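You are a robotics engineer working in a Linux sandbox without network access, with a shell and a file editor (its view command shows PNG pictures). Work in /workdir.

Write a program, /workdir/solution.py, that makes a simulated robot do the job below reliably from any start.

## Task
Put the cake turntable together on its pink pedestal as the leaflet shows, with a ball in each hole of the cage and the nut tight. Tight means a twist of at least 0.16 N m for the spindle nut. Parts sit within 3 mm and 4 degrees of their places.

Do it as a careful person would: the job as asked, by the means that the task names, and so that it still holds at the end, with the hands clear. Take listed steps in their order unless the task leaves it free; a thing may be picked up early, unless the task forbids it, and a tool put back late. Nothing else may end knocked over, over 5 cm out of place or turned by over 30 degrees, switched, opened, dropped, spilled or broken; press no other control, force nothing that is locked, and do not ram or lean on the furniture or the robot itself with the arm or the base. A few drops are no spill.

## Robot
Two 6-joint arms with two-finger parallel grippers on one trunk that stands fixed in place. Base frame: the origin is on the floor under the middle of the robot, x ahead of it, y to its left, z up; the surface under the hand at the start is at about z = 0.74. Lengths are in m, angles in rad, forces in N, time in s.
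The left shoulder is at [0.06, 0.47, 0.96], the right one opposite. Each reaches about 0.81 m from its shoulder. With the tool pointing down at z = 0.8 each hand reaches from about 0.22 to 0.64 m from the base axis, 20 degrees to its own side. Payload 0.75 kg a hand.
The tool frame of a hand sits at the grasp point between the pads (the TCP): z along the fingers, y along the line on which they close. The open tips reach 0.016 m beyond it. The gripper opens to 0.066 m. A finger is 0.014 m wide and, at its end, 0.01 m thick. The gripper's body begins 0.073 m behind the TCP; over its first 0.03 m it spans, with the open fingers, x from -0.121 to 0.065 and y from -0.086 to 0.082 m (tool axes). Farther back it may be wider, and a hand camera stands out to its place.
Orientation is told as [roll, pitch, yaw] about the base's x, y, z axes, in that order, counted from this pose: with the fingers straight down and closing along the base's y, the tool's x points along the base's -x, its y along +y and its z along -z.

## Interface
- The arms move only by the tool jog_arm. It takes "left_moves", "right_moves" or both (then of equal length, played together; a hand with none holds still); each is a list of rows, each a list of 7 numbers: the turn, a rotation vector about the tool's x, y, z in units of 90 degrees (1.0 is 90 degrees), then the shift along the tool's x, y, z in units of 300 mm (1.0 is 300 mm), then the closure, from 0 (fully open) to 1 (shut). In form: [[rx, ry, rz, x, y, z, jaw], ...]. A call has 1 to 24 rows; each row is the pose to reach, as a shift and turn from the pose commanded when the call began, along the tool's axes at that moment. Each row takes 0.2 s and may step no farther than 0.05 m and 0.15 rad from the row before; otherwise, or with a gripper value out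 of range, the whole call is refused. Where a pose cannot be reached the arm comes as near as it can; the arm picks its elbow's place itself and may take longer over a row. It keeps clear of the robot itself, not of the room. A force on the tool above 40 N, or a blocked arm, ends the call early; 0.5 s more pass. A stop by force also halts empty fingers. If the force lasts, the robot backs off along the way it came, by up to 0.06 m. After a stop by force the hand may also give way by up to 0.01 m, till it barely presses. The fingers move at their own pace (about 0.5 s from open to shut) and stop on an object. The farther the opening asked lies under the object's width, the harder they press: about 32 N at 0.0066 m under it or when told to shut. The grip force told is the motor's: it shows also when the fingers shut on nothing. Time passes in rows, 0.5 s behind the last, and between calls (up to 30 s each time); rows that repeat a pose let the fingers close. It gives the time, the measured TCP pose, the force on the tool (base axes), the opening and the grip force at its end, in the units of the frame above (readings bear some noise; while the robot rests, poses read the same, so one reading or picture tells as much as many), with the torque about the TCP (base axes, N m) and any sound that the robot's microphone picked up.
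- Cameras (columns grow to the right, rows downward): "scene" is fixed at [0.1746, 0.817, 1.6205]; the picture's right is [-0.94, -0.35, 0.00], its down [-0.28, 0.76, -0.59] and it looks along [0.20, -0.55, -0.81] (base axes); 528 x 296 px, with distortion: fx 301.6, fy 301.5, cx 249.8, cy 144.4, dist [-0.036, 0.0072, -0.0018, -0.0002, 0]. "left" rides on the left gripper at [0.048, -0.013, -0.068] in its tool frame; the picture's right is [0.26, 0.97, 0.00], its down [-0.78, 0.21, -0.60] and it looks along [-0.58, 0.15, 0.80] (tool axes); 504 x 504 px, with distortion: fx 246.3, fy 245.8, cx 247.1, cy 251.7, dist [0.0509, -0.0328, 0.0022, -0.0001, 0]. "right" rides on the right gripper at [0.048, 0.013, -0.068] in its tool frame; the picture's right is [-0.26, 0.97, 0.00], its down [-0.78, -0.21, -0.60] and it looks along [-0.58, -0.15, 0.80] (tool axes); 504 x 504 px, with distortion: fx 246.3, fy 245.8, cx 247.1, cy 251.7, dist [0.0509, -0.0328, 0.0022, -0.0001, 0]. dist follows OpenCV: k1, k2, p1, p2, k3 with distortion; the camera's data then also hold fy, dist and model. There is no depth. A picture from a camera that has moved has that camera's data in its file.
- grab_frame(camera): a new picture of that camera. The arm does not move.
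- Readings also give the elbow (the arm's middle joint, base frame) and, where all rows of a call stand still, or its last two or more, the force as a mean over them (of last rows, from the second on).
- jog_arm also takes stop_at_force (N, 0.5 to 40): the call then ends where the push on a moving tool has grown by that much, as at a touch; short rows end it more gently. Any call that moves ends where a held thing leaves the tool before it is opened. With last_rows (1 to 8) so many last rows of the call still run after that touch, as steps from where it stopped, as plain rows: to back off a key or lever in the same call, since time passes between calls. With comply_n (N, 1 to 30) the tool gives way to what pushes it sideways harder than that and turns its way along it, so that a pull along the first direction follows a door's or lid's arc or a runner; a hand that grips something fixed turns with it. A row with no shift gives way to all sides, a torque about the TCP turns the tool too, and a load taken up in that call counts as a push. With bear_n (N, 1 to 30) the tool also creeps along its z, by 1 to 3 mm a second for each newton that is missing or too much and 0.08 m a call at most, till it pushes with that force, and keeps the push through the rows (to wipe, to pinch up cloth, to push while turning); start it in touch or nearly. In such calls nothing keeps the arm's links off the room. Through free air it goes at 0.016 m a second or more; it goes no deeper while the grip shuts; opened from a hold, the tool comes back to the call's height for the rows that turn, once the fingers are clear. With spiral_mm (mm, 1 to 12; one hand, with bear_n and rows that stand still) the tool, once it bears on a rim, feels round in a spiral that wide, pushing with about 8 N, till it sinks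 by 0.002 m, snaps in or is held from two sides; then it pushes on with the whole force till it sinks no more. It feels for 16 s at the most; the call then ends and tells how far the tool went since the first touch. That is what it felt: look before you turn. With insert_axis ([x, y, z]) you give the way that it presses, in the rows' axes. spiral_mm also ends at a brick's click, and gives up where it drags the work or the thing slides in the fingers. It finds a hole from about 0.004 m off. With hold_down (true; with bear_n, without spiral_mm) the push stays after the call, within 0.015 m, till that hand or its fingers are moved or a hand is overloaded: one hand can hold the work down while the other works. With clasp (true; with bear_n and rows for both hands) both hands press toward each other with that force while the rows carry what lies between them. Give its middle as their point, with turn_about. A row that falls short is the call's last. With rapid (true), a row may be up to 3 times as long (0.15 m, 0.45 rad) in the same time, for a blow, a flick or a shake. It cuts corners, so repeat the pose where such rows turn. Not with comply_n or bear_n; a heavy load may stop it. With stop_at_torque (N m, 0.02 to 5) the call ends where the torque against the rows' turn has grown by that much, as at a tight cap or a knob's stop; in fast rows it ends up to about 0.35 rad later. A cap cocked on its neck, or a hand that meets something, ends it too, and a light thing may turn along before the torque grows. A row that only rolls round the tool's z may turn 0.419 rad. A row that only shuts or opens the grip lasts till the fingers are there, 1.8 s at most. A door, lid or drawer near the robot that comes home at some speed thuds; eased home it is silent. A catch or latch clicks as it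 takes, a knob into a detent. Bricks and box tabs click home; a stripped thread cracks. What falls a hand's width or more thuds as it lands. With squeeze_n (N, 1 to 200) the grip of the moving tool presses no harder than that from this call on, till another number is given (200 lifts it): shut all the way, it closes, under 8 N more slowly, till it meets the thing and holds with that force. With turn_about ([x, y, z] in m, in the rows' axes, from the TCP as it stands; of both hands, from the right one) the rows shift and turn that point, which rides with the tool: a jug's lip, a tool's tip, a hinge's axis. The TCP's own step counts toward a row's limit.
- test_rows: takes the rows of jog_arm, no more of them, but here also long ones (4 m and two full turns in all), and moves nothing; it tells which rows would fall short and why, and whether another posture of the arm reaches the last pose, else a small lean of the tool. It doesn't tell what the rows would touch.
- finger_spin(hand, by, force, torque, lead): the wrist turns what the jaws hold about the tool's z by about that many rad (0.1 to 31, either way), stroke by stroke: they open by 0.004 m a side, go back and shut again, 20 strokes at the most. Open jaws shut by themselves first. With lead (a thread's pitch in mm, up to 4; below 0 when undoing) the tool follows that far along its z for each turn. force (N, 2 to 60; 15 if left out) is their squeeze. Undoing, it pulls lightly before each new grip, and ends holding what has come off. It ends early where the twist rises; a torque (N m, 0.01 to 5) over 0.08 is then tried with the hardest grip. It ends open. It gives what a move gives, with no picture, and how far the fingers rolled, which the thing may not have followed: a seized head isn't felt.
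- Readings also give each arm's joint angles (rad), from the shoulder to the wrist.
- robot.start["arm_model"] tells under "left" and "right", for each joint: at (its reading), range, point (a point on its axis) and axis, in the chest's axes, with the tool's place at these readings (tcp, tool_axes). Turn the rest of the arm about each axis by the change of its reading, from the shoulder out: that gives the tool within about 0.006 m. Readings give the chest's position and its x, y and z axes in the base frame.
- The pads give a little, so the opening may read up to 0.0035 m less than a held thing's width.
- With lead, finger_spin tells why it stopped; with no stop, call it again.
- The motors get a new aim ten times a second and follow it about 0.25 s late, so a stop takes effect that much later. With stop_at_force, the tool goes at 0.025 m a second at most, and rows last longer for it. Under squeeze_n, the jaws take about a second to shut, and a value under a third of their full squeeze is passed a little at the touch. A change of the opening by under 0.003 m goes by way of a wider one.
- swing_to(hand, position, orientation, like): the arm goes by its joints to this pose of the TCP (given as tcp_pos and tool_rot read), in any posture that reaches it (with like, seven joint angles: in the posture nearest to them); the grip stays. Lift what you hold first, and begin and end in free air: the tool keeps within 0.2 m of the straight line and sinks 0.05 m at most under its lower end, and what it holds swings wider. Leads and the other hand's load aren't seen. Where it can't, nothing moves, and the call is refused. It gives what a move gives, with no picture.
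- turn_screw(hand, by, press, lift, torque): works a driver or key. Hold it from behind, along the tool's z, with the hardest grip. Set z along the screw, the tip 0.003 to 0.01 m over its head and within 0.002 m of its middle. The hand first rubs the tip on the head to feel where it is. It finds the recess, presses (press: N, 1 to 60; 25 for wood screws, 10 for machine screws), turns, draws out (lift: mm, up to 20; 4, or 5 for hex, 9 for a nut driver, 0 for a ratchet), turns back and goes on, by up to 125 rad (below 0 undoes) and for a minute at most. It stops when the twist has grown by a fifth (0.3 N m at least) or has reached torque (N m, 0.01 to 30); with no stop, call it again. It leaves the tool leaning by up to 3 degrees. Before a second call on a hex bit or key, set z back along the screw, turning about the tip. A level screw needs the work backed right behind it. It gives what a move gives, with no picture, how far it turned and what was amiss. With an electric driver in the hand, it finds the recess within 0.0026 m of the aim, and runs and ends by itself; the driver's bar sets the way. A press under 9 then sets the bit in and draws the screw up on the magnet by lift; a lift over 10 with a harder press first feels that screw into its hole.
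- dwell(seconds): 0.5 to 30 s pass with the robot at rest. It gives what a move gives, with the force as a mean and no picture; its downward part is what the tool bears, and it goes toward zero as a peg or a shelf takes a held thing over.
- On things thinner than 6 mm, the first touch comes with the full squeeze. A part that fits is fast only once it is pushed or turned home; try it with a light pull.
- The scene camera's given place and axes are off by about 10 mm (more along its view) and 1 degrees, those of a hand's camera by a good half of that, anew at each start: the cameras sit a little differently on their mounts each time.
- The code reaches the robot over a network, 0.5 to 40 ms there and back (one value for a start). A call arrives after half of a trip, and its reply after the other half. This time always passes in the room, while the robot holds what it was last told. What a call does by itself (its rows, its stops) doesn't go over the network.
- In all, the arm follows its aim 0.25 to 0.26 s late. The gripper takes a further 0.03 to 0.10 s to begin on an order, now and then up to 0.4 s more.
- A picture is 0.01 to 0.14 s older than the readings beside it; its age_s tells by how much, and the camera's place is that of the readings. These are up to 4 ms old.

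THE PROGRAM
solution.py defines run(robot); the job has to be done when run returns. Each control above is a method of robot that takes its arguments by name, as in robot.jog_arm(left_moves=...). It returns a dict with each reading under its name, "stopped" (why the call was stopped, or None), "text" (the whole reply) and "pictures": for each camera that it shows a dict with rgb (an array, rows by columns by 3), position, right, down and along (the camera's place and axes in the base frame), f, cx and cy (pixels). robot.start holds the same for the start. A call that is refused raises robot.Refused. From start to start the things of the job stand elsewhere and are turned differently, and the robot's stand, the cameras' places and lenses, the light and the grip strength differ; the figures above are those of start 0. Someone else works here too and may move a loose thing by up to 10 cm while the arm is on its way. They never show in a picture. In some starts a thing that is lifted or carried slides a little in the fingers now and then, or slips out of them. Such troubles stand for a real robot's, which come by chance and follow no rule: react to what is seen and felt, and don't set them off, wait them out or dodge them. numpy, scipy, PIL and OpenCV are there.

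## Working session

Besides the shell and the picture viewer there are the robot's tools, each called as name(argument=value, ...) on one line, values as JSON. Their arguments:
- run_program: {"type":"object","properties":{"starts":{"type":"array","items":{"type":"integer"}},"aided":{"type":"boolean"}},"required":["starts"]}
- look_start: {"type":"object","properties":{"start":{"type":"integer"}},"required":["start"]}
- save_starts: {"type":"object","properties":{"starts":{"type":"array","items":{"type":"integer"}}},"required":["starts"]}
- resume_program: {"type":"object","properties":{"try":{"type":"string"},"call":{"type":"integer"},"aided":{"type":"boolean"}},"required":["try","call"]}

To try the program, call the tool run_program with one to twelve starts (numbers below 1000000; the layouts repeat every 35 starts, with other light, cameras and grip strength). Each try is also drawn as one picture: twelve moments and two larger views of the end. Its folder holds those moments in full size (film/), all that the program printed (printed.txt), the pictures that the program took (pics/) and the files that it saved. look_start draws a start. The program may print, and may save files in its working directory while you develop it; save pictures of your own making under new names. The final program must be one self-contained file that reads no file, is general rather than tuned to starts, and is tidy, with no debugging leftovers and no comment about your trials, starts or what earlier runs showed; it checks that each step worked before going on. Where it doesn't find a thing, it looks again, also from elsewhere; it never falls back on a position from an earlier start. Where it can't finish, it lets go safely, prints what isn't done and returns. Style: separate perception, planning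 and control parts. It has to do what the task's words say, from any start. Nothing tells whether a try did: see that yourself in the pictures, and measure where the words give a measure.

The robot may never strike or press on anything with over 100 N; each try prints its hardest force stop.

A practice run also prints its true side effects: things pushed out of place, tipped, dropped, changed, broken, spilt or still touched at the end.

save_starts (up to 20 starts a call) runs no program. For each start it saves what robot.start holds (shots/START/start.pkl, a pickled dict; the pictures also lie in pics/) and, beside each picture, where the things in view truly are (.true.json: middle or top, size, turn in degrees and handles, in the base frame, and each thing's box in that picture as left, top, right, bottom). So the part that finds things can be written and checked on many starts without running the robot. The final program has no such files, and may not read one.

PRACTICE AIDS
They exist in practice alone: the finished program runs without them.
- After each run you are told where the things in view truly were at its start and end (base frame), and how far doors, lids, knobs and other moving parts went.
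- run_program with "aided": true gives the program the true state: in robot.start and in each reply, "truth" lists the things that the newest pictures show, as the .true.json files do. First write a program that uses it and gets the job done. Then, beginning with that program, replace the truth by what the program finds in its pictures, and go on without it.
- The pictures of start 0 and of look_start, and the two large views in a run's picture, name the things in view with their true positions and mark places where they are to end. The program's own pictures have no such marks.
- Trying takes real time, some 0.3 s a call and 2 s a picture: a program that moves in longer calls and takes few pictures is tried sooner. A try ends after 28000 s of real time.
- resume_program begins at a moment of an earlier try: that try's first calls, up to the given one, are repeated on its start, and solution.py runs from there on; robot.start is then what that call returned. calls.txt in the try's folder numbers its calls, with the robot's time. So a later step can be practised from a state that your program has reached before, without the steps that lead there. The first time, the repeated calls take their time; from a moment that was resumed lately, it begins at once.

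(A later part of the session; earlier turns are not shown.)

```bash
cd /workdir; mkdir -p dev view; cat > dev/mont.py <<'E'
import pickle, numpy as np, cv2, sys
ims=[]
for s in range(35):
    d=pickle.load(open(f'shots/{s}/start.pkl','rb'))
    im=d['pictures']['scene']['rgb'][:,:,::-1].copy()
    cv2.putText(im,str(s),(5,20),0,0.7,(0,255,255),2)
    ims.append(im)
ims.append(ims[0]*0)
for k in range(3):
    rows=[np.hstack(ims[k*12+r*3:k*12+r*3+3]) for r in range(4)]
    cv2.imwrite(f'view/scenes{k}.png',np.vstack(rows))
d=pickle.load(open(f'shots/0/start.pkl','rb'))
im=d['pictures']['left']['rgb'][:,:,::-1]
cv2.imwrite('view/leaf.png',cv2.resize(cv2.rotate(im[240:480,50:370],cv2.ROTATE_180),None,fx=4,fy=4,interpolation=cv2.INTER_CUBIC))
E
python3 dev/mont.py
python3 - <<'E'
import json
for s in range(35):
    t={}
    balls=[]
    for c in ['scene']:
        d=json.load(open(f'/workdir/shots/{s}/pics/000_{c}.true.json'))
    print('---',s)
    print('; '.join(f"{x['name'].split()[-1]} {x['centre']} {x['size'] if x['name']!='steel ball' else x['size'][0]} y{x['yaw']} t{x['tilt']}" for x in d['things'] if x['name']!='steel ball'))
    print('   balls',[ (x['centre'],x['size'][0]) for x in d['things'] if x['name']=='steel ball'])
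E
```

```text
--- 0
pedestal [0.339, 0.259, 0.794] [0.17, 0.17, 0.109] y121.0 t0; bush [0.279, 0.496, 0.761] [0.018, 0.018, 0.041] y-35.0 t0; cage [0.38, 0.01, 0.753] [0.128, 0.128, 0.018] y-90.0 t0; disc [0.54, 0.01, 0.754] [0.128, 0.128, 0.021] y-90.0 t0; platter [0.505, 0.565, 0.789] [0.22, 0.22, 0.039] y-90.0 t0; nut [0.338, 0.494, 0.75] [0.028, 0.028, 0.013] y-76.0 t0; tray [0.46, -0.045, 0.746] [0.28, 0.34, 0.012] y-90.0 t0; leaflet [0.742, 0.26, 0.873] [0.42, 0.193, 0.265] y-90.0 t0
   balls [([0.403, -0.073, 0.753], 0.019), ([0.54, 0.161, 0.749], 0.019), ([0.445, 0.112, 0.749], 0.019), ([0.425, -0.061, 0.753], 0.019), ([0.57, -0.13, 0.753], 0.019), ([0.386, -0.168, 0.753], 0.019)]
--- 1
pedestal [0.395, 0.276, 0.794] [0.17, 0.17, 0.109] y76.0 t0; bush [0.537, 0.221, 0.761] [0.018, 0.018, 0.041] y44.0 t0; cage [0.4, 0.007, 0.753] [0.128, 0.128, 0.018] y93.0 t0; disc [0.563, -0.014, 0.754] [0.128, 0.128, 0.021] y6.0 t0; platter [0.49, 0.561, 0.789] [0.22, 0.22, 0.039] y-90.0 t0; nut [0.305, 0.444, 0.75] [0.028, 0.028, 0.013] y151.0 t0; tray [0.46, -0.045, 0.746] [0.28, 0.34, 0.012] y-90.0 t0
   balls [([0.475, 0.136, 0.749], 0.019), ([0.274, 0.131, 0.749], 0.019), ([0.367, -0.084, 0.753], 0.019), ([0.473, -0.238, 0.749], 0.019), ([0.312, -0.247, 0.749], 0.019), ([0.574, 0.144, 0.749], 0.019)]
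--- 2
pedestal [0.463, 0.338, 0.794] [0.17, 0.17, 0.109] y-103.0 t0; bush [0.285, 0.387, 0.761] [0.018, 0.018, 0.041] y-7.0 t0; cage [0.38, 0.06, 0.753] [0.128, 0.128, 0.018] y-90.0 t0; disc [0.54, 0.06, 0.754] [0.128, 0.128, 0.021] y-90.0 t0; platter [0.417, 0.724, 0.763] [0.22, 0.22, 0.039] y-107.0 t0; nut [0.318, 0.203, 0.746] [0.028, 0.028, 0.013] y29.0 t0; tray [0.46, 0.005, 0.746] [0.28, 0.34, 0.012] y-90.0 t0
   balls [([0.423, -0.177, 0.749], 0.019), ([0.491, 0.185, 0.749], 0.019), ([0.262, 0.062, 0.749], 0.019), ([0.302, -0.178, 0.749], 0.019), ([0.462, -0.198, 0.749], 0.019), ([0.426, 0.201, 0.749], 0.019)]
--- 3
pedestal [0.498, 0.299, 0.794] [0.17, 0.17, 0.109] y38.0 t0; bush [0.347, 0.577, 0.765] [0.018, 0.018, 0.041] y57.0 t0; cage [0.43, 0.06, 0.753] [0.128, 0.128, 0.018] y-90.0 t0; disc [0.59, 0.06, 0.754] [0.128, 0.128, 0.021] y-90.0 t0; platter [0.54, 0.631, 0.789] [0.22, 0.22, 0.039] y-94.0 t0; nut [0.573, 0.454, 0.746] [0.028, 0.028, 0.013] y148.0 t0; tray [0.51, 0.005, 0.746] [0.28, 0.34, 0.012] y-90.0 t0; tray [0.495, 0.634, 0.772] [0.28, 0.34, 0.064] y-94.0 t0; leaflet [0.795, 0.33, 0.873] [0.42, 0.193, 0.265] y-91.0 t0
   balls [([0.37, -0.052, 0.753], 0.019), ([0.315, -0.008, 0.749], 0.019), ([0.49, -0.097, 0.753], 0.019), ([0.414, -0.173, 0.749], 0.019), ([0.312, 0.047, 0.749], 0.019), ([0.601, -0.119, 0.753], 0.019)]
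--- 4
pedestal [0.346, 0.298, 0.794] [0.17, 0.17, 0.109] y158.0 t0; bush [0.51, 0.305, 0.761] [0.018, 0.018, 0.041] y-46.0 t0; cage [0.359, 0.006, 0.753] [0.128, 0.128, 0.018] y-16.0 t0; disc [0.538, -0.022, 0.754] [0.128, 0.128, 0.021] y-170.0 t0; platter [0.498, 0.573, 0.789] [0.22, 0.22, 0.039] y-90.0 t0; nut [0.599, 0.287, 0.746] [0.028, 0.028, 0.013] y160.0 t0; tray [0.46, -0.045, 0.746] [0.28, 0.34, 0.012] y-90.0 t0; tray [0.453, 0.572, 0.772] [0.28, 0.34, 0.064] y-90.0 t0; leaflet [0.748, 0.294, 0.873] [0.42, 0.193, 0.265] y-90.0 t0
   balls [([0.498, -0.233, 0.749], 0.019), ([0.276, -0.125, 0.749], 0.019), ([0.319, -0.142, 0.753], 0.019), ([0.383, 0.154, 0.749], 0.019), ([0.537, -0.235, 0.749], 0.019), ([0.352, -0.248, 0.749], 0.019)]
--- 5
pedestal [0.514, 0.181, 0.794] [0.17, 0.17, 0.109] y-129.0 t0; bush [0.344, 0.315, 0.761] [0.018, 0.018, 0.041] y25.0 t0; cage [0.38, -0.09, 0.753] [0.128, 0.128, 0.018] y-90.0 t0; disc [0.54, -0.09, 0.754] [0.128, 0.128, 0.021] y-90.0 t0; platter [0.505, 0.465, 0.789] [0.22, 0.22, 0.039] y-90.0 t0; nut [0.354, 0.54, 0.75] [0.028, 0.028, 0.013] y124.0 t0; tray [0.46, -0.145, 0.746] [0.28, 0.34, 0.012] y-90.0 t0; tray [0.46, 0.465, 0.772] [0.28, 0.34, 0.064] y-90.0 t0; leaflet [0.75, 0.213, 0.873] [0.42, 0.193, 0.265] y-90.0 t0
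   balls [([0.436, -0.217, 0.753], 0.019), ([0.339, 0.094, 0.749], 0.019), ([0.28, -0.104, 0.749], 0.019), ([0.295, 0.101, 0.749], 0.019), ([0.386, -0.34, 0.749], 0.019), ([0.278, -0.238, 0.749], 0.019)]
--- 6
pedestal [0.472, 0.157, 0.794] [0.17, 0.17, 0.109] y-6.0 t0; bush [0.34, 0.356, 0.765] [0.018, 0.018, 0.041] y-68.0 t0; cage [0.426, -0.128, 0.753] [0.128, 0.128, 0.018] y83.0 t0; disc [0.59, -0.14, 0.754] [0.128, 0.128, 0.021] y-90.0 t0; platter [0.536, 0.428, 0.789] [0.22, 0.22, 0.039] y-88.0 t0; nut [0.387, 0.391, 0.75] [0.028, 0.028, 0.013] y161.0 t0; tray [0.51, -0.195, 0.746] [0.28, 0.34, 0.012] y-90.0 t0
   balls [([0.51, -0.013, 0.749], 0.019), ([0.391, -0.32, 0.753], 0.019), ([0.594, 0.124, 0.749], 0.019), ([0.306, -0.014, 0.749], 0.019), ([0.429, 0.031, 0.749], 0.019)]
--- 7
pedestal [0.446, 0.099, 0.794] [0.17, 0.17, 0.109] y173.0 t0; bush [0.593, 0.147, 0.761] [0.018, 0.018, 0.041] y-79.0 t0; cage [0.43, -0.14, 0.753] [0.128, 0.128, 0.018] y-90.0 t0; disc [0.59, -0.14, 0.754] [0.128, 0.128, 0.021] y-90.0 t0; platter [0.411, 0.505, 0.763] [0.22, 0.22, 0.039] y164.0 t0; nut [0.314, 0.39, 0.746] [0.028, 0.028, 0.013] y47.0 t0; tray [0.51, -0.195, 0.746] [0.28, 0.34, 0.012] y-90.0 t0; tray [0.505, 0.421, 0.772] [0.28, 0.34, 0.064] y-92.0 t0
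   balls [([0.513, -0.285, 0.753], 0.019), ([0.374, -0.381, 0.749], 0.019), ([0.304, -0.173, 0.749], 0.019), ([0.316, -0.073, 0.749], 0.019), ([0.619, 0.083, 0.749], 0.019), ([0.586, 0.0, 0.749], 0.019)]
--- 8
pedestal [0.367, 0.169, 0.794] [0.17, 0.17, 0.109] y81.0 t0; bush [0.551, 0.24, 0.761] [0.018, 0.018, 0.041] y107.0 t0; cage [0.315, -0.087, 0.753] [0.128, 0.128, 0.018] y149.0 t0; disc [0.49, -0.09, 0.754] [0.128, 0.128, 0.021] y-90.0 t0; platter [0.455, 0.465, 0.789] [0.22, 0.22, 0.039] y-90.0 t0; nut [0.277, 0.532, 0.75] [0.028, 0.028, 0.013] y145.0 t0; tray [0.41, -0.145, 0.746] [0.28, 0.34, 0.012] y-90.0 t0; leaflet [0.692, 0.16, 0.873] [0.42, 0.193, 0.265] y-90.0 t0
   balls [([0.431, -0.326, 0.749], 0.019), ([0.29, -0.216, 0.753], 0.019), ([0.559, 0.097, 0.749], 0.019), ([0.46, -0.2, 0.753], 0.019), ([0.367, -0.215, 0.753], 0.019), ([0.541, -0.265, 0.753], 0.019)]
--- 9
pedestal [0.469, 0.272, 0.794] [0.17, 0.17, 0.109] y86.0 t0; bush [0.422, 0.397, 0.761] [0.018, 0.018, 0.041] y-81.0 t0; cage [0.43, 0.01, 0.753] [0.128, 0.128, 0.018] y-90.0 t0; disc [0.59, 0.01, 0.754] [0.128, 0.128, 0.021] y-90.0 t0; platter [0.533, 0.572, 0.789] [0.22, 0.22, 0.039] y-90.0 t0; nut [0.377, 0.49, 0.75] [0.028, 0.028, 0.013] y-15.0 t0; tray [0.51, -0.045, 0.746] [0.28, 0.34, 0.012] y-90.0 t0
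   balls [([0.424, -0.121, 0.753], 0.019), ([0.568, -0.24, 0.749], 0.019), ([0.531, -0.24, 0.749], 0.019), ([0.422, 0.127, 0.749], 0.019), ([0.66, 0.159, 0.749], 0.019), ([0.339, 0.146, 0.749], 0.019)]
--- 10
pedestal [0.436, 0.123, 0.794] [0.17, 0.17, 0.109] y173.0 t0; bush [0.572, 0.195, 0.761] [0.018, 0.018, 0.041] y22.0 t0; cage [0.38, -0.09, 0.753] [0.128, 0.128, 0.018] y-90.0 t0; disc [0.54, -0.09, 0.754] [0.128, 0.128, 0.021] y-90.0 t0; platter [0.502, 0.466, 0.789] [0.22, 0.22, 0.039] y-89.0 t0; nut [0.363, 0.252, 0.746] [0.028, 0.028, 0.013] y-44.0 t0; tray [0.46, -0.145, 0.746] [0.28, 0.34, 0.012] y-90.0 t0; tray [0.457, 0.465, 0.772] [0.28, 0.34, 0.064] y-89.0 t0
   balls [([0.281, 0.091, 0.749], 0.019), ([0.334, -0.339, 0.749], 0.019), ([0.479, -0.256, 0.753], 0.019), ([0.523, -0.193, 0.753], 0.019), ([0.267, -0.035, 0.749], 0.019), ([0.459, -0.342, 0.749], 0.019)]
--- 11
pedestal [0.432, 0.251, 0.794] [0.17, 0.17, 0.109] y158.0 t0; bush [0.473, 0.39, 0.761] [0.018, 0.018, 0.041] y-164.0 t0; cage [0.38, 0.01, 0.753] [0.128, 0.128, 0.018] y-90.0 t0; disc [0.54, 0.01, 0.754] [0.128, 0.128, 0.021] y-90.0 t0; platter [0.491, 0.596, 0.789] [0.22, 0.22, 0.039] y-90.0 t0; nut [0.336, 0.412, 0.746] [0.028, 0.028, 0.013] y-147.0 t0; tray [0.46, -0.045, 0.746] [0.28, 0.34, 0.012] y-90.0 t0
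   balls [([0.328, -0.248, 0.749], 0.019), ([0.264, 0.276, 0.749], 0.019), ([0.514, -0.098, 0.753], 0.019), ([0.546, -0.133, 0.753], 0.019), ([0.611, -0.099, 0.753], 0.019), ([0.475, 0.112, 0.749], 0.019)]
--- 12
pedestal [0.432, 0.143, 0.794] [0.17, 0.17, 0.109] y-25.0 t0; bush [0.584, 0.254, 0.761] [0.018, 0.018, 0.041] y16.0 t0; cage [0.43, -0.09, 0.753] [0.128, 0.128, 0.018] y-90.0 t0; disc [0.59, -0.09, 0.754] [0.128, 0.128, 0.021] y-90.0 t0; platter [0.534, 0.513, 0.789] [0.22, 0.22, 0.039] y-91.0 t0; nut [0.391, 0.537, 0.75] [0.028, 0.028, 0.013] y1.0 t0; tray [0.51, -0.145, 0.746] [0.28, 0.34, 0.012] y-90.0 t0
   balls [([0.596, -0.354, 0.749], 0.019), ([0.611, 0.054, 0.749], 0.019), ([0.597, -0.265, 0.753], 0.019), ([0.364, -0.323, 0.749], 0.019), ([0.652, -0.24, 0.753], 0.019), ([0.439, -0.181, 0.753], 0.019)]
--- 13
pedestal [0.536, 0.226, 0.794] [0.17, 0.17, 0.109] y-168.0 t0; bush [0.373, 0.612, 0.765] [0.018, 0.018, 0.041] y139.0 t0; cage [0.43, -0.04, 0.753] [0.128, 0.128, 0.018] y-90.0 t0; disc [0.593, -0.07, 0.754] [0.128, 0.128, 0.021] y-90.0 t0; platter [0.545, 0.547, 0.789] [0.22, 0.22, 0.039] y-88.0 t0; nut [0.333, 0.211, 0.746] [0.028, 0.028, 0.013] y-62.0 t0; tray [0.51, -0.095, 0.746] [0.28, 0.34, 0.012] y-90.0 t0
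   balls [([0.606, -0.22, 0.753], 0.019), ([0.572, -0.182, 0.753], 0.019), ([0.714, -0.239, 0.749], 0.019), ([0.403, 0.059, 0.749], 0.019), ([0.415, -0.274, 0.749], 0.019), ([0.314, -0.095, 0.749], 0.019)]
--- 14
pedestal [0.4, 0.291, 0.794] [0.17, 0.17, 0.109] y-169.0 t0; bush [0.576, 0.292, 0.761] [0.018, 0.018, 0.041] y-58.0 t0; cage [0.38, 0.01, 0.753] [0.128, 0.128, 0.018] y-90.0 t0; disc [0.54, 0.01, 0.754] [0.128, 0.128, 0.021] y-90.0 t0; platter [0.491, 0.584, 0.789] [0.22, 0.22, 0.039] y-87.0 t0; nut [0.293, 0.592, 0.75] [0.028, 0.028, 0.013] y11.0 t0; tray [0.46, -0.045, 0.746] [0.28, 0.34, 0.012] y-90.0 t0
   balls [([0.595, -0.132, 0.753], 0.019), ([0.358, -0.131, 0.753], 0.019), ([0.482, -0.257, 0.749], 0.019), ([0.31, -0.166, 0.753], 0.019), ([0.317, 0.152, 0.749], 0.019), ([0.359, -0.226, 0.749], 0.019)]
--- 15
pedestal [0.481, 0.276, 0.794] [0.17, 0.17, 0.109] y-68.0 t0; bush [0.287, 0.28, 0.761] [0.018, 0.018, 0.041] y-152.0 t0; cage [0.344, 0.008, 0.753] [0.128, 0.128, 0.018] y-67.0 t0; disc [0.526, 0.012, 0.754] [0.128, 0.128, 0.021] y-91.0 t0; platter [0.373, 0.67, 0.763] [0.22, 0.22, 0.039] y-37.0 t0; nut [0.329, 0.341, 0.746] [0.028, 0.028, 0.013] y165.0 t0; tray [0.445, -0.041, 0.746] [0.28, 0.34, 0.012] y-91.0 t0; leaflet [0.742, 0.26, 0.873] [0.42, 0.193, 0.265] y-90.0 t0
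   balls [([0.355, -0.109, 0.753], 0.019), ([0.653, -0.132, 0.749], 0.019), ([0.327, -0.152, 0.753], 0.019), ([0.374, -0.216, 0.749], 0.019), ([0.529, -0.243, 0.749], 0.019), ([0.436, -0.141, 0.753], 0.019)]
--- 16
pedestal [0.458, 0.209, 0.794] [0.17, 0.17, 0.109] y3.0 t0; bush [0.608, 0.267, 0.761] [0.018, 0.018, 0.041] y113.0 t0; cage [0.38, -0.04, 0.753] [0.128, 0.128, 0.018] y-90.0 t0; disc [0.544, -0.028, 0.754] [0.128, 0.128, 0.021] y22.0 t0; platter [0.373, 0.512, 0.763] [0.22, 0.22, 0.039] y87.0 t0; nut [0.351, 0.337, 0.746] [0.028, 0.028, 0.013] y-168.0 t0; tray [0.46, -0.095, 0.746] [0.28, 0.34, 0.012] y-90.0 t0
   balls [([0.386, 0.083, 0.749], 0.019), ([0.537, 0.089, 0.749], 0.019), ([0.484, 0.089, 0.749], 0.019), ([0.432, -0.294, 0.749], 0.019), ([0.556, -0.162, 0.753], 0.019), ([0.503, -0.147, 0.753], 0.019)]
--- 17
pedestal [0.363, 0.071, 0.794] [0.17, 0.17, 0.109] y132.0 t0; bush [0.539, 0.036, 0.761] [0.018, 0.018, 0.041] y57.0 t0; cage [0.38, -0.19, 0.753] [0.128, 0.128, 0.018] y-90.0 t0; disc [0.54, -0.19, 0.754] [0.128, 0.128, 0.021] y-90.0 t0; platter [0.505, 0.365, 0.789] [0.22, 0.22, 0.039] y-90.0 t0; nut [0.264, 0.312, 0.746] [0.028, 0.028, 0.013] y-166.0 t0; tray [0.46, 0.365, 0.772] [0.28, 0.34, 0.064] y-90.0 t0; tray [0.46, -0.245, 0.746] [0.28, 0.34, 0.012] y-90.0 t0; leaflet [0.742, 0.06, 0.873] [0.42, 0.193, 0.265] y-90.0 t0
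   balls [([0.597, -0.067, 0.749], 0.019), ([0.586, -0.427, 0.749], 0.019), ([0.518, -0.408, 0.749], 0.019), ([0.279, -0.164, 0.749], 0.019), ([0.531, -0.351, 0.753], 0.019), ([0.598, -0.322, 0.753], 0.019)]
--- 18
pedestal [0.476, 0.192, 0.794] [0.17, 0.17, 0.109] y90.0 t0; cage [0.356, -0.037, 0.753] [0.128, 0.128, 0.018] y-169.0 t0; disc [0.529, -0.028, 0.754] [0.128, 0.128, 0.021] y-89.0 t0; platter [0.406, 0.597, 0.763] [0.22, 0.22, 0.039] y167.0 t0; nut [0.343, 0.309, 0.746] [0.028, 0.028, 0.013] y-86.0 t0; tray [0.449, -0.084, 0.746] [0.28, 0.34, 0.012] y-89.0 t0
   balls [([0.362, 0.179, 0.749], 0.019), ([0.29, -0.272, 0.749], 0.019), ([0.419, -0.277, 0.749], 0.019), ([0.48, -0.278, 0.749], 0.019), ([0.556, -0.272, 0.749], 0.019), ([0.396, -0.179, 0.753], 0.019)]
--- 19
pedestal [0.46, 0.241, 0.794] [0.17, 0.17, 0.109] y117.0 t0; bush [0.287, 0.347, 0.761] [0.018, 0.018, 0.041] y146.0 t0; cage [0.38, 0.01, 0.753] [0.128, 0.128, 0.018] y-90.0 t0; disc [0.54, 0.01, 0.754] [0.128, 0.128, 0.021] y-90.0 t0; platter [0.494, 0.588, 0.789] [0.22, 0.22, 0.039] y-88.0 t0; nut [0.462, 0.398, 0.746] [0.028, 0.028, 0.013] y-60.0 t0; tray [0.46, -0.045, 0.746] [0.28, 0.34, 0.012] y-90.0 t0; leaflet [0.742, 0.26, 0.873] [0.42, 0.193, 0.265] y-90.0 t0
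   balls [([0.265, -0.029, 0.749], 0.019), ([0.273, 0.122, 0.749], 0.019), ([0.444, -0.254, 0.749], 0.019), ([0.348, -0.258, 0.749], 0.019), ([0.618, 0.18, 0.749], 0.019), ([0.607, -0.223, 0.749], 0.019)]
--- 20
pedestal [0.535, 0.129, 0.794] [0.17, 0.17, 0.109] y136.0 t0; bush [0.555, 0.284, 0.761] [0.018, 0.018, 0.041] y89.0 t0; cage [0.427, -0.072, 0.753] [0.128, 0.128, 0.018] y-4.0 t0; disc [0.59, -0.09, 0.754] [0.128, 0.128, 0.021] y-90.0 t0; platter [0.555, 0.465, 0.789] [0.22, 0.22, 0.039] y-90.0 t0; nut [0.319, 0.537, 0.746] [0.028, 0.028, 0.013] y-16.0 t0; tray [0.51, 0.465, 0.772] [0.28, 0.34, 0.064] y-90.0 t0; tray [0.51, -0.145, 0.746] [0.28, 0.34, 0.012] y-90.0 t0; leaflet [0.792, 0.16, 0.873] [0.42, 0.193, 0.265] y-90.0 t0
   balls [([0.426, -0.339, 0.749], 0.019), ([0.649, -0.193, 0.753], 0.019), ([0.551, -0.232, 0.756], 0.019), ([0.353, 0.146, 0.749], 0.019), ([0.486, -0.301, 0.749], 0.019), ([0.445, -0.223, 0.753], 0.019)]
--- 21
pedestal [0.562, 0.203, 0.794] [0.17, 0.17, 0.109] y-87.0 t0; bush [0.455, 0.357, 0.761] [0.018, 0.018, 0.041] y-107.0 t0; cage [0.43, 0.01, 0.753] [0.128, 0.128, 0.018] y-90.0 t0; disc [0.59, 0.01, 0.754] [0.128, 0.128, 0.021] y-90.0 t0; platter [0.426, 0.682, 0.763] [0.22, 0.22, 0.039] y-113.0 t0; nut [0.391, 0.274, 0.746] [0.028, 0.028, 0.013] y6.0 t0; tray [0.51, -0.045, 0.746] [0.28, 0.34, 0.012] y-90.0 t0
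   balls [([0.338, 0.189, 0.749], 0.019), ([0.544, -0.136, 0.756], 0.019), ([0.518, -0.08, 0.753], 0.019), ([0.316, -0.158, 0.749], 0.019), ([0.448, -0.254, 0.749], 0.019), ([0.39, 0.18, 0.749], 0.019)]
--- 22
pedestal [0.363, 0.283, 0.794] [0.17, 0.17, 0.109] y88.0 t0; bush [0.584, 0.456, 0.765] [0.018, 0.018, 0.041] y-36.0 t0; cage [0.38, 0.01, 0.753] [0.128, 0.128, 0.018] y-90.0 t0; disc [0.54, 0.01, 0.754] [0.128, 0.128, 0.021] y-90.0 t0; platter [0.38, 0.668, 0.763] [0.22, 0.22, 0.039] y-145.0 t0; nut [0.59, 0.254, 0.746] [0.028, 0.028, 0.013] y-74.0 t0; tray [0.46, -0.045, 0.746] [0.28, 0.34, 0.012] y-90.0 t0
   balls [([0.554, 0.18, 0.749], 0.019), ([0.487, 0.27, 0.749], 0.019), ([0.47, -0.146, 0.753], 0.019), ([0.55, -0.119, 0.753], 0.019), ([0.459, -0.254, 0.749], 0.019), ([0.578, 0.111, 0.749], 0.019)]
--- 23
pedestal [0.428, 0.215, 0.794] [0.17, 0.17, 0.109] y2.0 t0; bush [0.3, 0.181, 0.761] [0.018, 0.018, 0.041] y-101.0 t0; cage [0.37, -0.037, 0.753] [0.128, 0.128, 0.018] y24.0 t0; disc [0.54, -0.04, 0.754] [0.128, 0.128, 0.021] y-90.0 t0; platter [0.395, 0.595, 0.763] [0.22, 0.22, 0.039] y-29.0 t0; nut [0.576, 0.201, 0.746] [0.028, 0.028, 0.013] y148.0 t0; tray [0.46, -0.095, 0.746] [0.28, 0.34, 0.012] y-90.0 t0
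   balls [([0.491, -0.27, 0.749], 0.019), ([0.49, 0.097, 0.749], 0.019), ([0.39, -0.294, 0.749], 0.019), ([0.257, -0.117, 0.749], 0.019), ([0.342, -0.22, 0.753], 0.019), ([0.457, -0.191, 0.753], 0.019)]
--- 24
pedestal [0.369, 0.228, 0.794] [0.17, 0.17, 0.109] y-2.0 t0; bush [0.347, 0.648, 0.765] [0.018, 0.018, 0.041] y-37.0 t0; cage [0.375, -0.004, 0.753] [0.128, 0.128, 0.018] y-160.0 t0; disc [0.54, 0.01, 0.754] [0.128, 0.128, 0.021] y-90.0 t0; platter [0.38, 0.488, 0.763] [0.22, 0.22, 0.039] y-1.0 t0; tray [0.46, -0.045, 0.746] [0.28, 0.34, 0.012] y-90.0 t0; leaflet [0.749, 0.216, 0.873] [0.42, 0.193, 0.265] y-90.0 t0; tray [0.448, 0.576, 0.772] [0.28, 0.34, 0.064] y-90.0 t0
   balls [([0.563, -0.086, 0.753], 0.019), ([0.564, 0.122, 0.749], 0.019), ([0.559, -0.232, 0.749], 0.019), ([0.522, 0.224, 0.749], 0.019), ([0.587, -0.126, 0.753], 0.019), ([0.38, -0.216, 0.749], 0.019)]
--- 25
pedestal [0.489, 0.229, 0.794] [0.17, 0.17, 0.109] y69.0 t0; bush [0.304, 0.216, 0.761] [0.018, 0.018, 0.041] y-88.0 t0; cage [0.38, -0.007, 0.753] [0.128, 0.128, 0.018] y-90.0 t0; disc [0.54, -0.008, 0.754] [0.128, 0.128, 0.021] y-90.0 t0; platter [0.501, 0.524, 0.789] [0.22, 0.22, 0.039] y-92.0 t0; nut [0.296, 0.294, 0.746] [0.028, 0.028, 0.013] y25.0 t0; tray [0.459, -0.063, 0.746] [0.28, 0.34, 0.012] y-90.0 t0
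   balls [([0.355, -0.18, 0.753], 0.019), ([0.526, -0.1, 0.753], 0.019), ([0.505, -0.271, 0.749], 0.019), ([0.582, -0.108, 0.753], 0.019), ([0.565, -0.188, 0.753], 0.019), ([0.525, -0.177, 0.753], 0.019)]
--- 26
pedestal [0.38, 0.278, 0.794] [0.17, 0.17, 0.109] y-114.0 t0; bush [0.349, 0.42, 0.761] [0.018, 0.018, 0.041] y121.0 t0; cage [0.394, 0.056, 0.753] [0.128, 0.128, 0.018] y86.0 t0; disc [0.54, 0.06, 0.754] [0.128, 0.128, 0.021] y-90.0 t0; platter [0.369, 0.605, 0.763] [0.22, 0.22, 0.039] y171.0 t0; tray [0.46, 0.005, 0.746] [0.28, 0.34, 0.012] y-90.0 t0; tray [0.449, 0.63, 0.772] [0.28, 0.34, 0.064] y-87.0 t0
   balls [([0.324, -0.21, 0.749], 0.019), ([0.471, -0.208, 0.749], 0.019), ([0.453, -0.075, 0.753], 0.019), ([0.592, 0.257, 0.749], 0.019), ([0.613, -0.046, 0.753], 0.019), ([0.406, -0.193, 0.749], 0.019)]
--- 27
pedestal [0.486, 0.357, 0.794] [0.17, 0.17, 0.109] y-84.0 t0; bush [0.607, 0.343, 0.761] [0.018, 0.018, 0.041] y-75.0 t0; cage [0.38, 0.11, 0.753] [0.128, 0.128, 0.018] y-90.0 t0; disc [0.556, 0.109, 0.754] [0.128, 0.128, 0.021] y167.0 t0; platter [0.406, 0.772, 0.763] [0.22, 0.22, 0.039] y170.0 t0; nut [0.314, 0.494, 0.746] [0.028, 0.028, 0.013] y-87.0 t0; tray [0.46, 0.055, 0.746] [0.28, 0.34, 0.012] y-90.0 t0; leaflet [0.742, 0.36, 0.873] [0.42, 0.193, 0.265] y-90.0 t0
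   balls [([0.535, -0.049, 0.753], 0.019), ([0.488, -0.058, 0.753], 0.019), ([0.421, -0.145, 0.749], 0.019), ([0.364, 0.283, 0.749], 0.019), ([0.546, 0.001, 0.756], 0.019), ([0.58, -0.047, 0.753], 0.019)]
--- 28
pedestal [0.324, 0.068, 0.794] [0.17, 0.17, 0.109] y-14.0 t0; bush [0.502, 0.186, 0.761] [0.018, 0.018, 0.041] y18.0 t0; cage [0.37, -0.199, 0.753] [0.128, 0.128, 0.018] y-92.0 t0; disc [0.53, -0.206, 0.754] [0.128, 0.128, 0.021] y-92.0 t0; platter [0.491, 0.369, 0.789] [0.22, 0.22, 0.039] y-88.0 t0; nut [0.342, 0.429, 0.75] [0.028, 0.028, 0.013] y106.0 t0; tray [0.448, -0.257, 0.746] [0.28, 0.34, 0.012] y-92.0 t0
   balls [([0.464, 0.034, 0.749], 0.019), ([0.263, -0.082, 0.749], 0.019), ([0.525, -0.02, 0.749], 0.019), ([0.484, -0.306, 0.753], 0.019), ([0.544, -0.354, 0.753], 0.019), ([0.579, -0.017, 0.749], 0.019)]
--- 29
pedestal [0.401, 0.139, 0.794] [0.17, 0.17, 0.109] y5.0 t0; bush [0.352, 0.506, 0.765] [0.018, 0.018, 0.041] y140.0 t0; cage [0.38, -0.09, 0.753] [0.128, 0.128, 0.018] y-90.0 t0; disc [0.555, -0.104, 0.754] [0.128, 0.128, 0.021] y5.0 t0; platter [0.489, 0.458, 0.789] [0.22, 0.22, 0.039] y-90.0 t0; nut [0.527, 0.185, 0.746] [0.028, 0.028, 0.013] y-154.0 t0; tray [0.46, -0.145, 0.746] [0.28, 0.34, 0.012] y-90.0 t0; leaflet [0.742, 0.16, 0.873] [0.42, 0.193, 0.265] y-90.0 t0
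   balls [([0.542, -0.305, 0.749], 0.019), ([0.277, -0.09, 0.749], 0.019), ([0.46, -0.272, 0.753], 0.019), ([0.324, -0.345, 0.749], 0.019), ([0.272, -0.147, 0.749], 0.019), ([0.448, 0.013, 0.749], 0.019)]
--- 30
pedestal [0.39, 0.14, 0.794] [0.17, 0.17, 0.109] y-163.0 t0; bush [0.35, 0.555, 0.765] [0.018, 0.018, 0.041] y-56.0 t0; cage [0.38, -0.09, 0.753] [0.128, 0.128, 0.018] y-90.0 t0; disc [0.54, -0.09, 0.754] [0.128, 0.128, 0.021] y-90.0 t0; platter [0.505, 0.465, 0.789] [0.22, 0.22, 0.039] y-90.0 t0; nut [0.528, 0.246, 0.746] [0.028, 0.028, 0.013] y-94.0 t0; tray [0.46, -0.145, 0.746] [0.28, 0.34, 0.012] y-90.0 t0
   balls [([0.331, -0.329, 0.749], 0.019), ([0.269, -0.225, 0.749], 0.019), ([0.685, -0.194, 0.749], 0.019), ([0.404, 0.049, 0.749], 0.019), ([0.57, 0.125, 0.749], 0.019), ([0.548, -0.237, 0.753], 0.019)]
--- 31
pedestal [0.444, 0.29, 0.794] [0.17, 0.17, 0.109] y1.0 t0; bush [0.365, 0.451, 0.765] [0.018, 0.018, 0.041] y-74.0 t0; cage [0.38, 0.01, 0.753] [0.128, 0.128, 0.018] y-90.0 t0; disc [0.54, 0.01, 0.754] [0.128, 0.128, 0.021] y-90.0 t0; platter [0.505, 0.565, 0.789] [0.22, 0.22, 0.039] y-90.0 t0; nut [0.283, 0.323, 0.746] [0.028, 0.028, 0.013] y-86.0 t0; tray [0.46, -0.045, 0.746] [0.28, 0.34, 0.012] y-90.0 t0; leaflet [0.742, 0.26, 0.873] [0.42, 0.193, 0.265] y-90.0 t0
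   balls [([0.575, -0.195, 0.749], 0.019), ([0.264, -0.054, 0.749], 0.019), ([0.496, -0.256, 0.749], 0.019), ([0.387, -0.227, 0.749], 0.019), ([0.554, -0.068, 0.753], 0.019), ([0.417, -0.105, 0.753], 0.019)]
--- 32
pedestal [0.487, 0.266, 0.794] [0.17, 0.17, 0.109] y-8.0 t0; bush [0.313, 0.352, 0.761] [0.018, 0.018, 0.041] y-105.0 t0; cage [0.38, 0.06, 0.753] [0.128, 0.128, 0.018] y-90.0 t0; disc [0.55, 0.068, 0.754] [0.128, 0.128, 0.021] y164.0 t0; platter [0.379, 0.684, 0.763] [0.22, 0.22, 0.039] y-29.0 t0; nut [0.316, 0.244, 0.746] [0.028, 0.028, 0.013] y-69.0 t0; tray [0.46, 0.005, 0.746] [0.28, 0.34, 0.012] y-90.0 t0
   balls [([0.286, 0.186, 0.749], 0.019), ([0.516, -0.114, 0.753], 0.019), ([0.272, -0.149, 0.749], 0.019), ([0.433, -0.192, 0.749], 0.019), ([0.587, -0.113, 0.753], 0.019), ([0.362, -0.115, 0.753], 0.019)]
--- 33
pedestal [0.474, 0.146, 0.794] [0.17, 0.17, 0.109] y175.0 t0; bush [0.328, 0.499, 0.765] [0.018, 0.018, 0.041] y29.0 t0; cage [0.38, -0.09, 0.753] [0.128, 0.128, 0.018] y-90.0 t0; disc [0.54, -0.09, 0.754] [0.128, 0.128, 0.021] y-90.0 t0; platter [0.49, 0.493, 0.789] [0.22, 0.22, 0.039] y-92.0 t0; tray [0.46, -0.145, 0.746] [0.28, 0.34, 0.012] y-90.0 t0
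   balls [([0.585, -0.257, 0.753], 0.019), ([0.441, -0.21, 0.753], 0.019), ([0.395, 0.018, 0.749], 0.019), ([0.494, -0.353, 0.749], 0.019), ([0.278, -0.046, 0.749], 0.019), ([0.475, 0.005, 0.749], 0.019)]
--- 34
pedestal [0.485, 0.306, 0.794] [0.17, 0.17, 0.109] y6.0 t0; bush [0.429, 0.488, 0.765] [0.018, 0.018, 0.041] y-125.0 t0; cage [0.38, 0.06, 0.753] [0.128, 0.128, 0.018] y-90.0 t0; disc [0.54, 0.06, 0.754] [0.128, 0.128, 0.021] y-90.0 t0; platter [0.394, 0.687, 0.763] [0.22, 0.22, 0.039] y-108.0 t0; nut [0.296, 0.239, 0.746] [0.028, 0.028, 0.013] y-178.0 t0; tray [0.46, 0.005, 0.746] [0.28, 0.34, 0.012] y-90.0 t0; leaflet [0.748, 0.291, 0.873] [0.42, 0.193, 0.265] y-90.0 t0
   balls [([0.315, -0.062, 0.753], 0.019), ([0.614, 0.217, 0.749], 0.019), ([0.367, 0.163, 0.749], 0.019), ([0.398, -0.178, 0.749], 0.019), ([0.42, -0.09, 0.754], 0.019), ([0.277, -0.102, 0.749], 0.019)]
```

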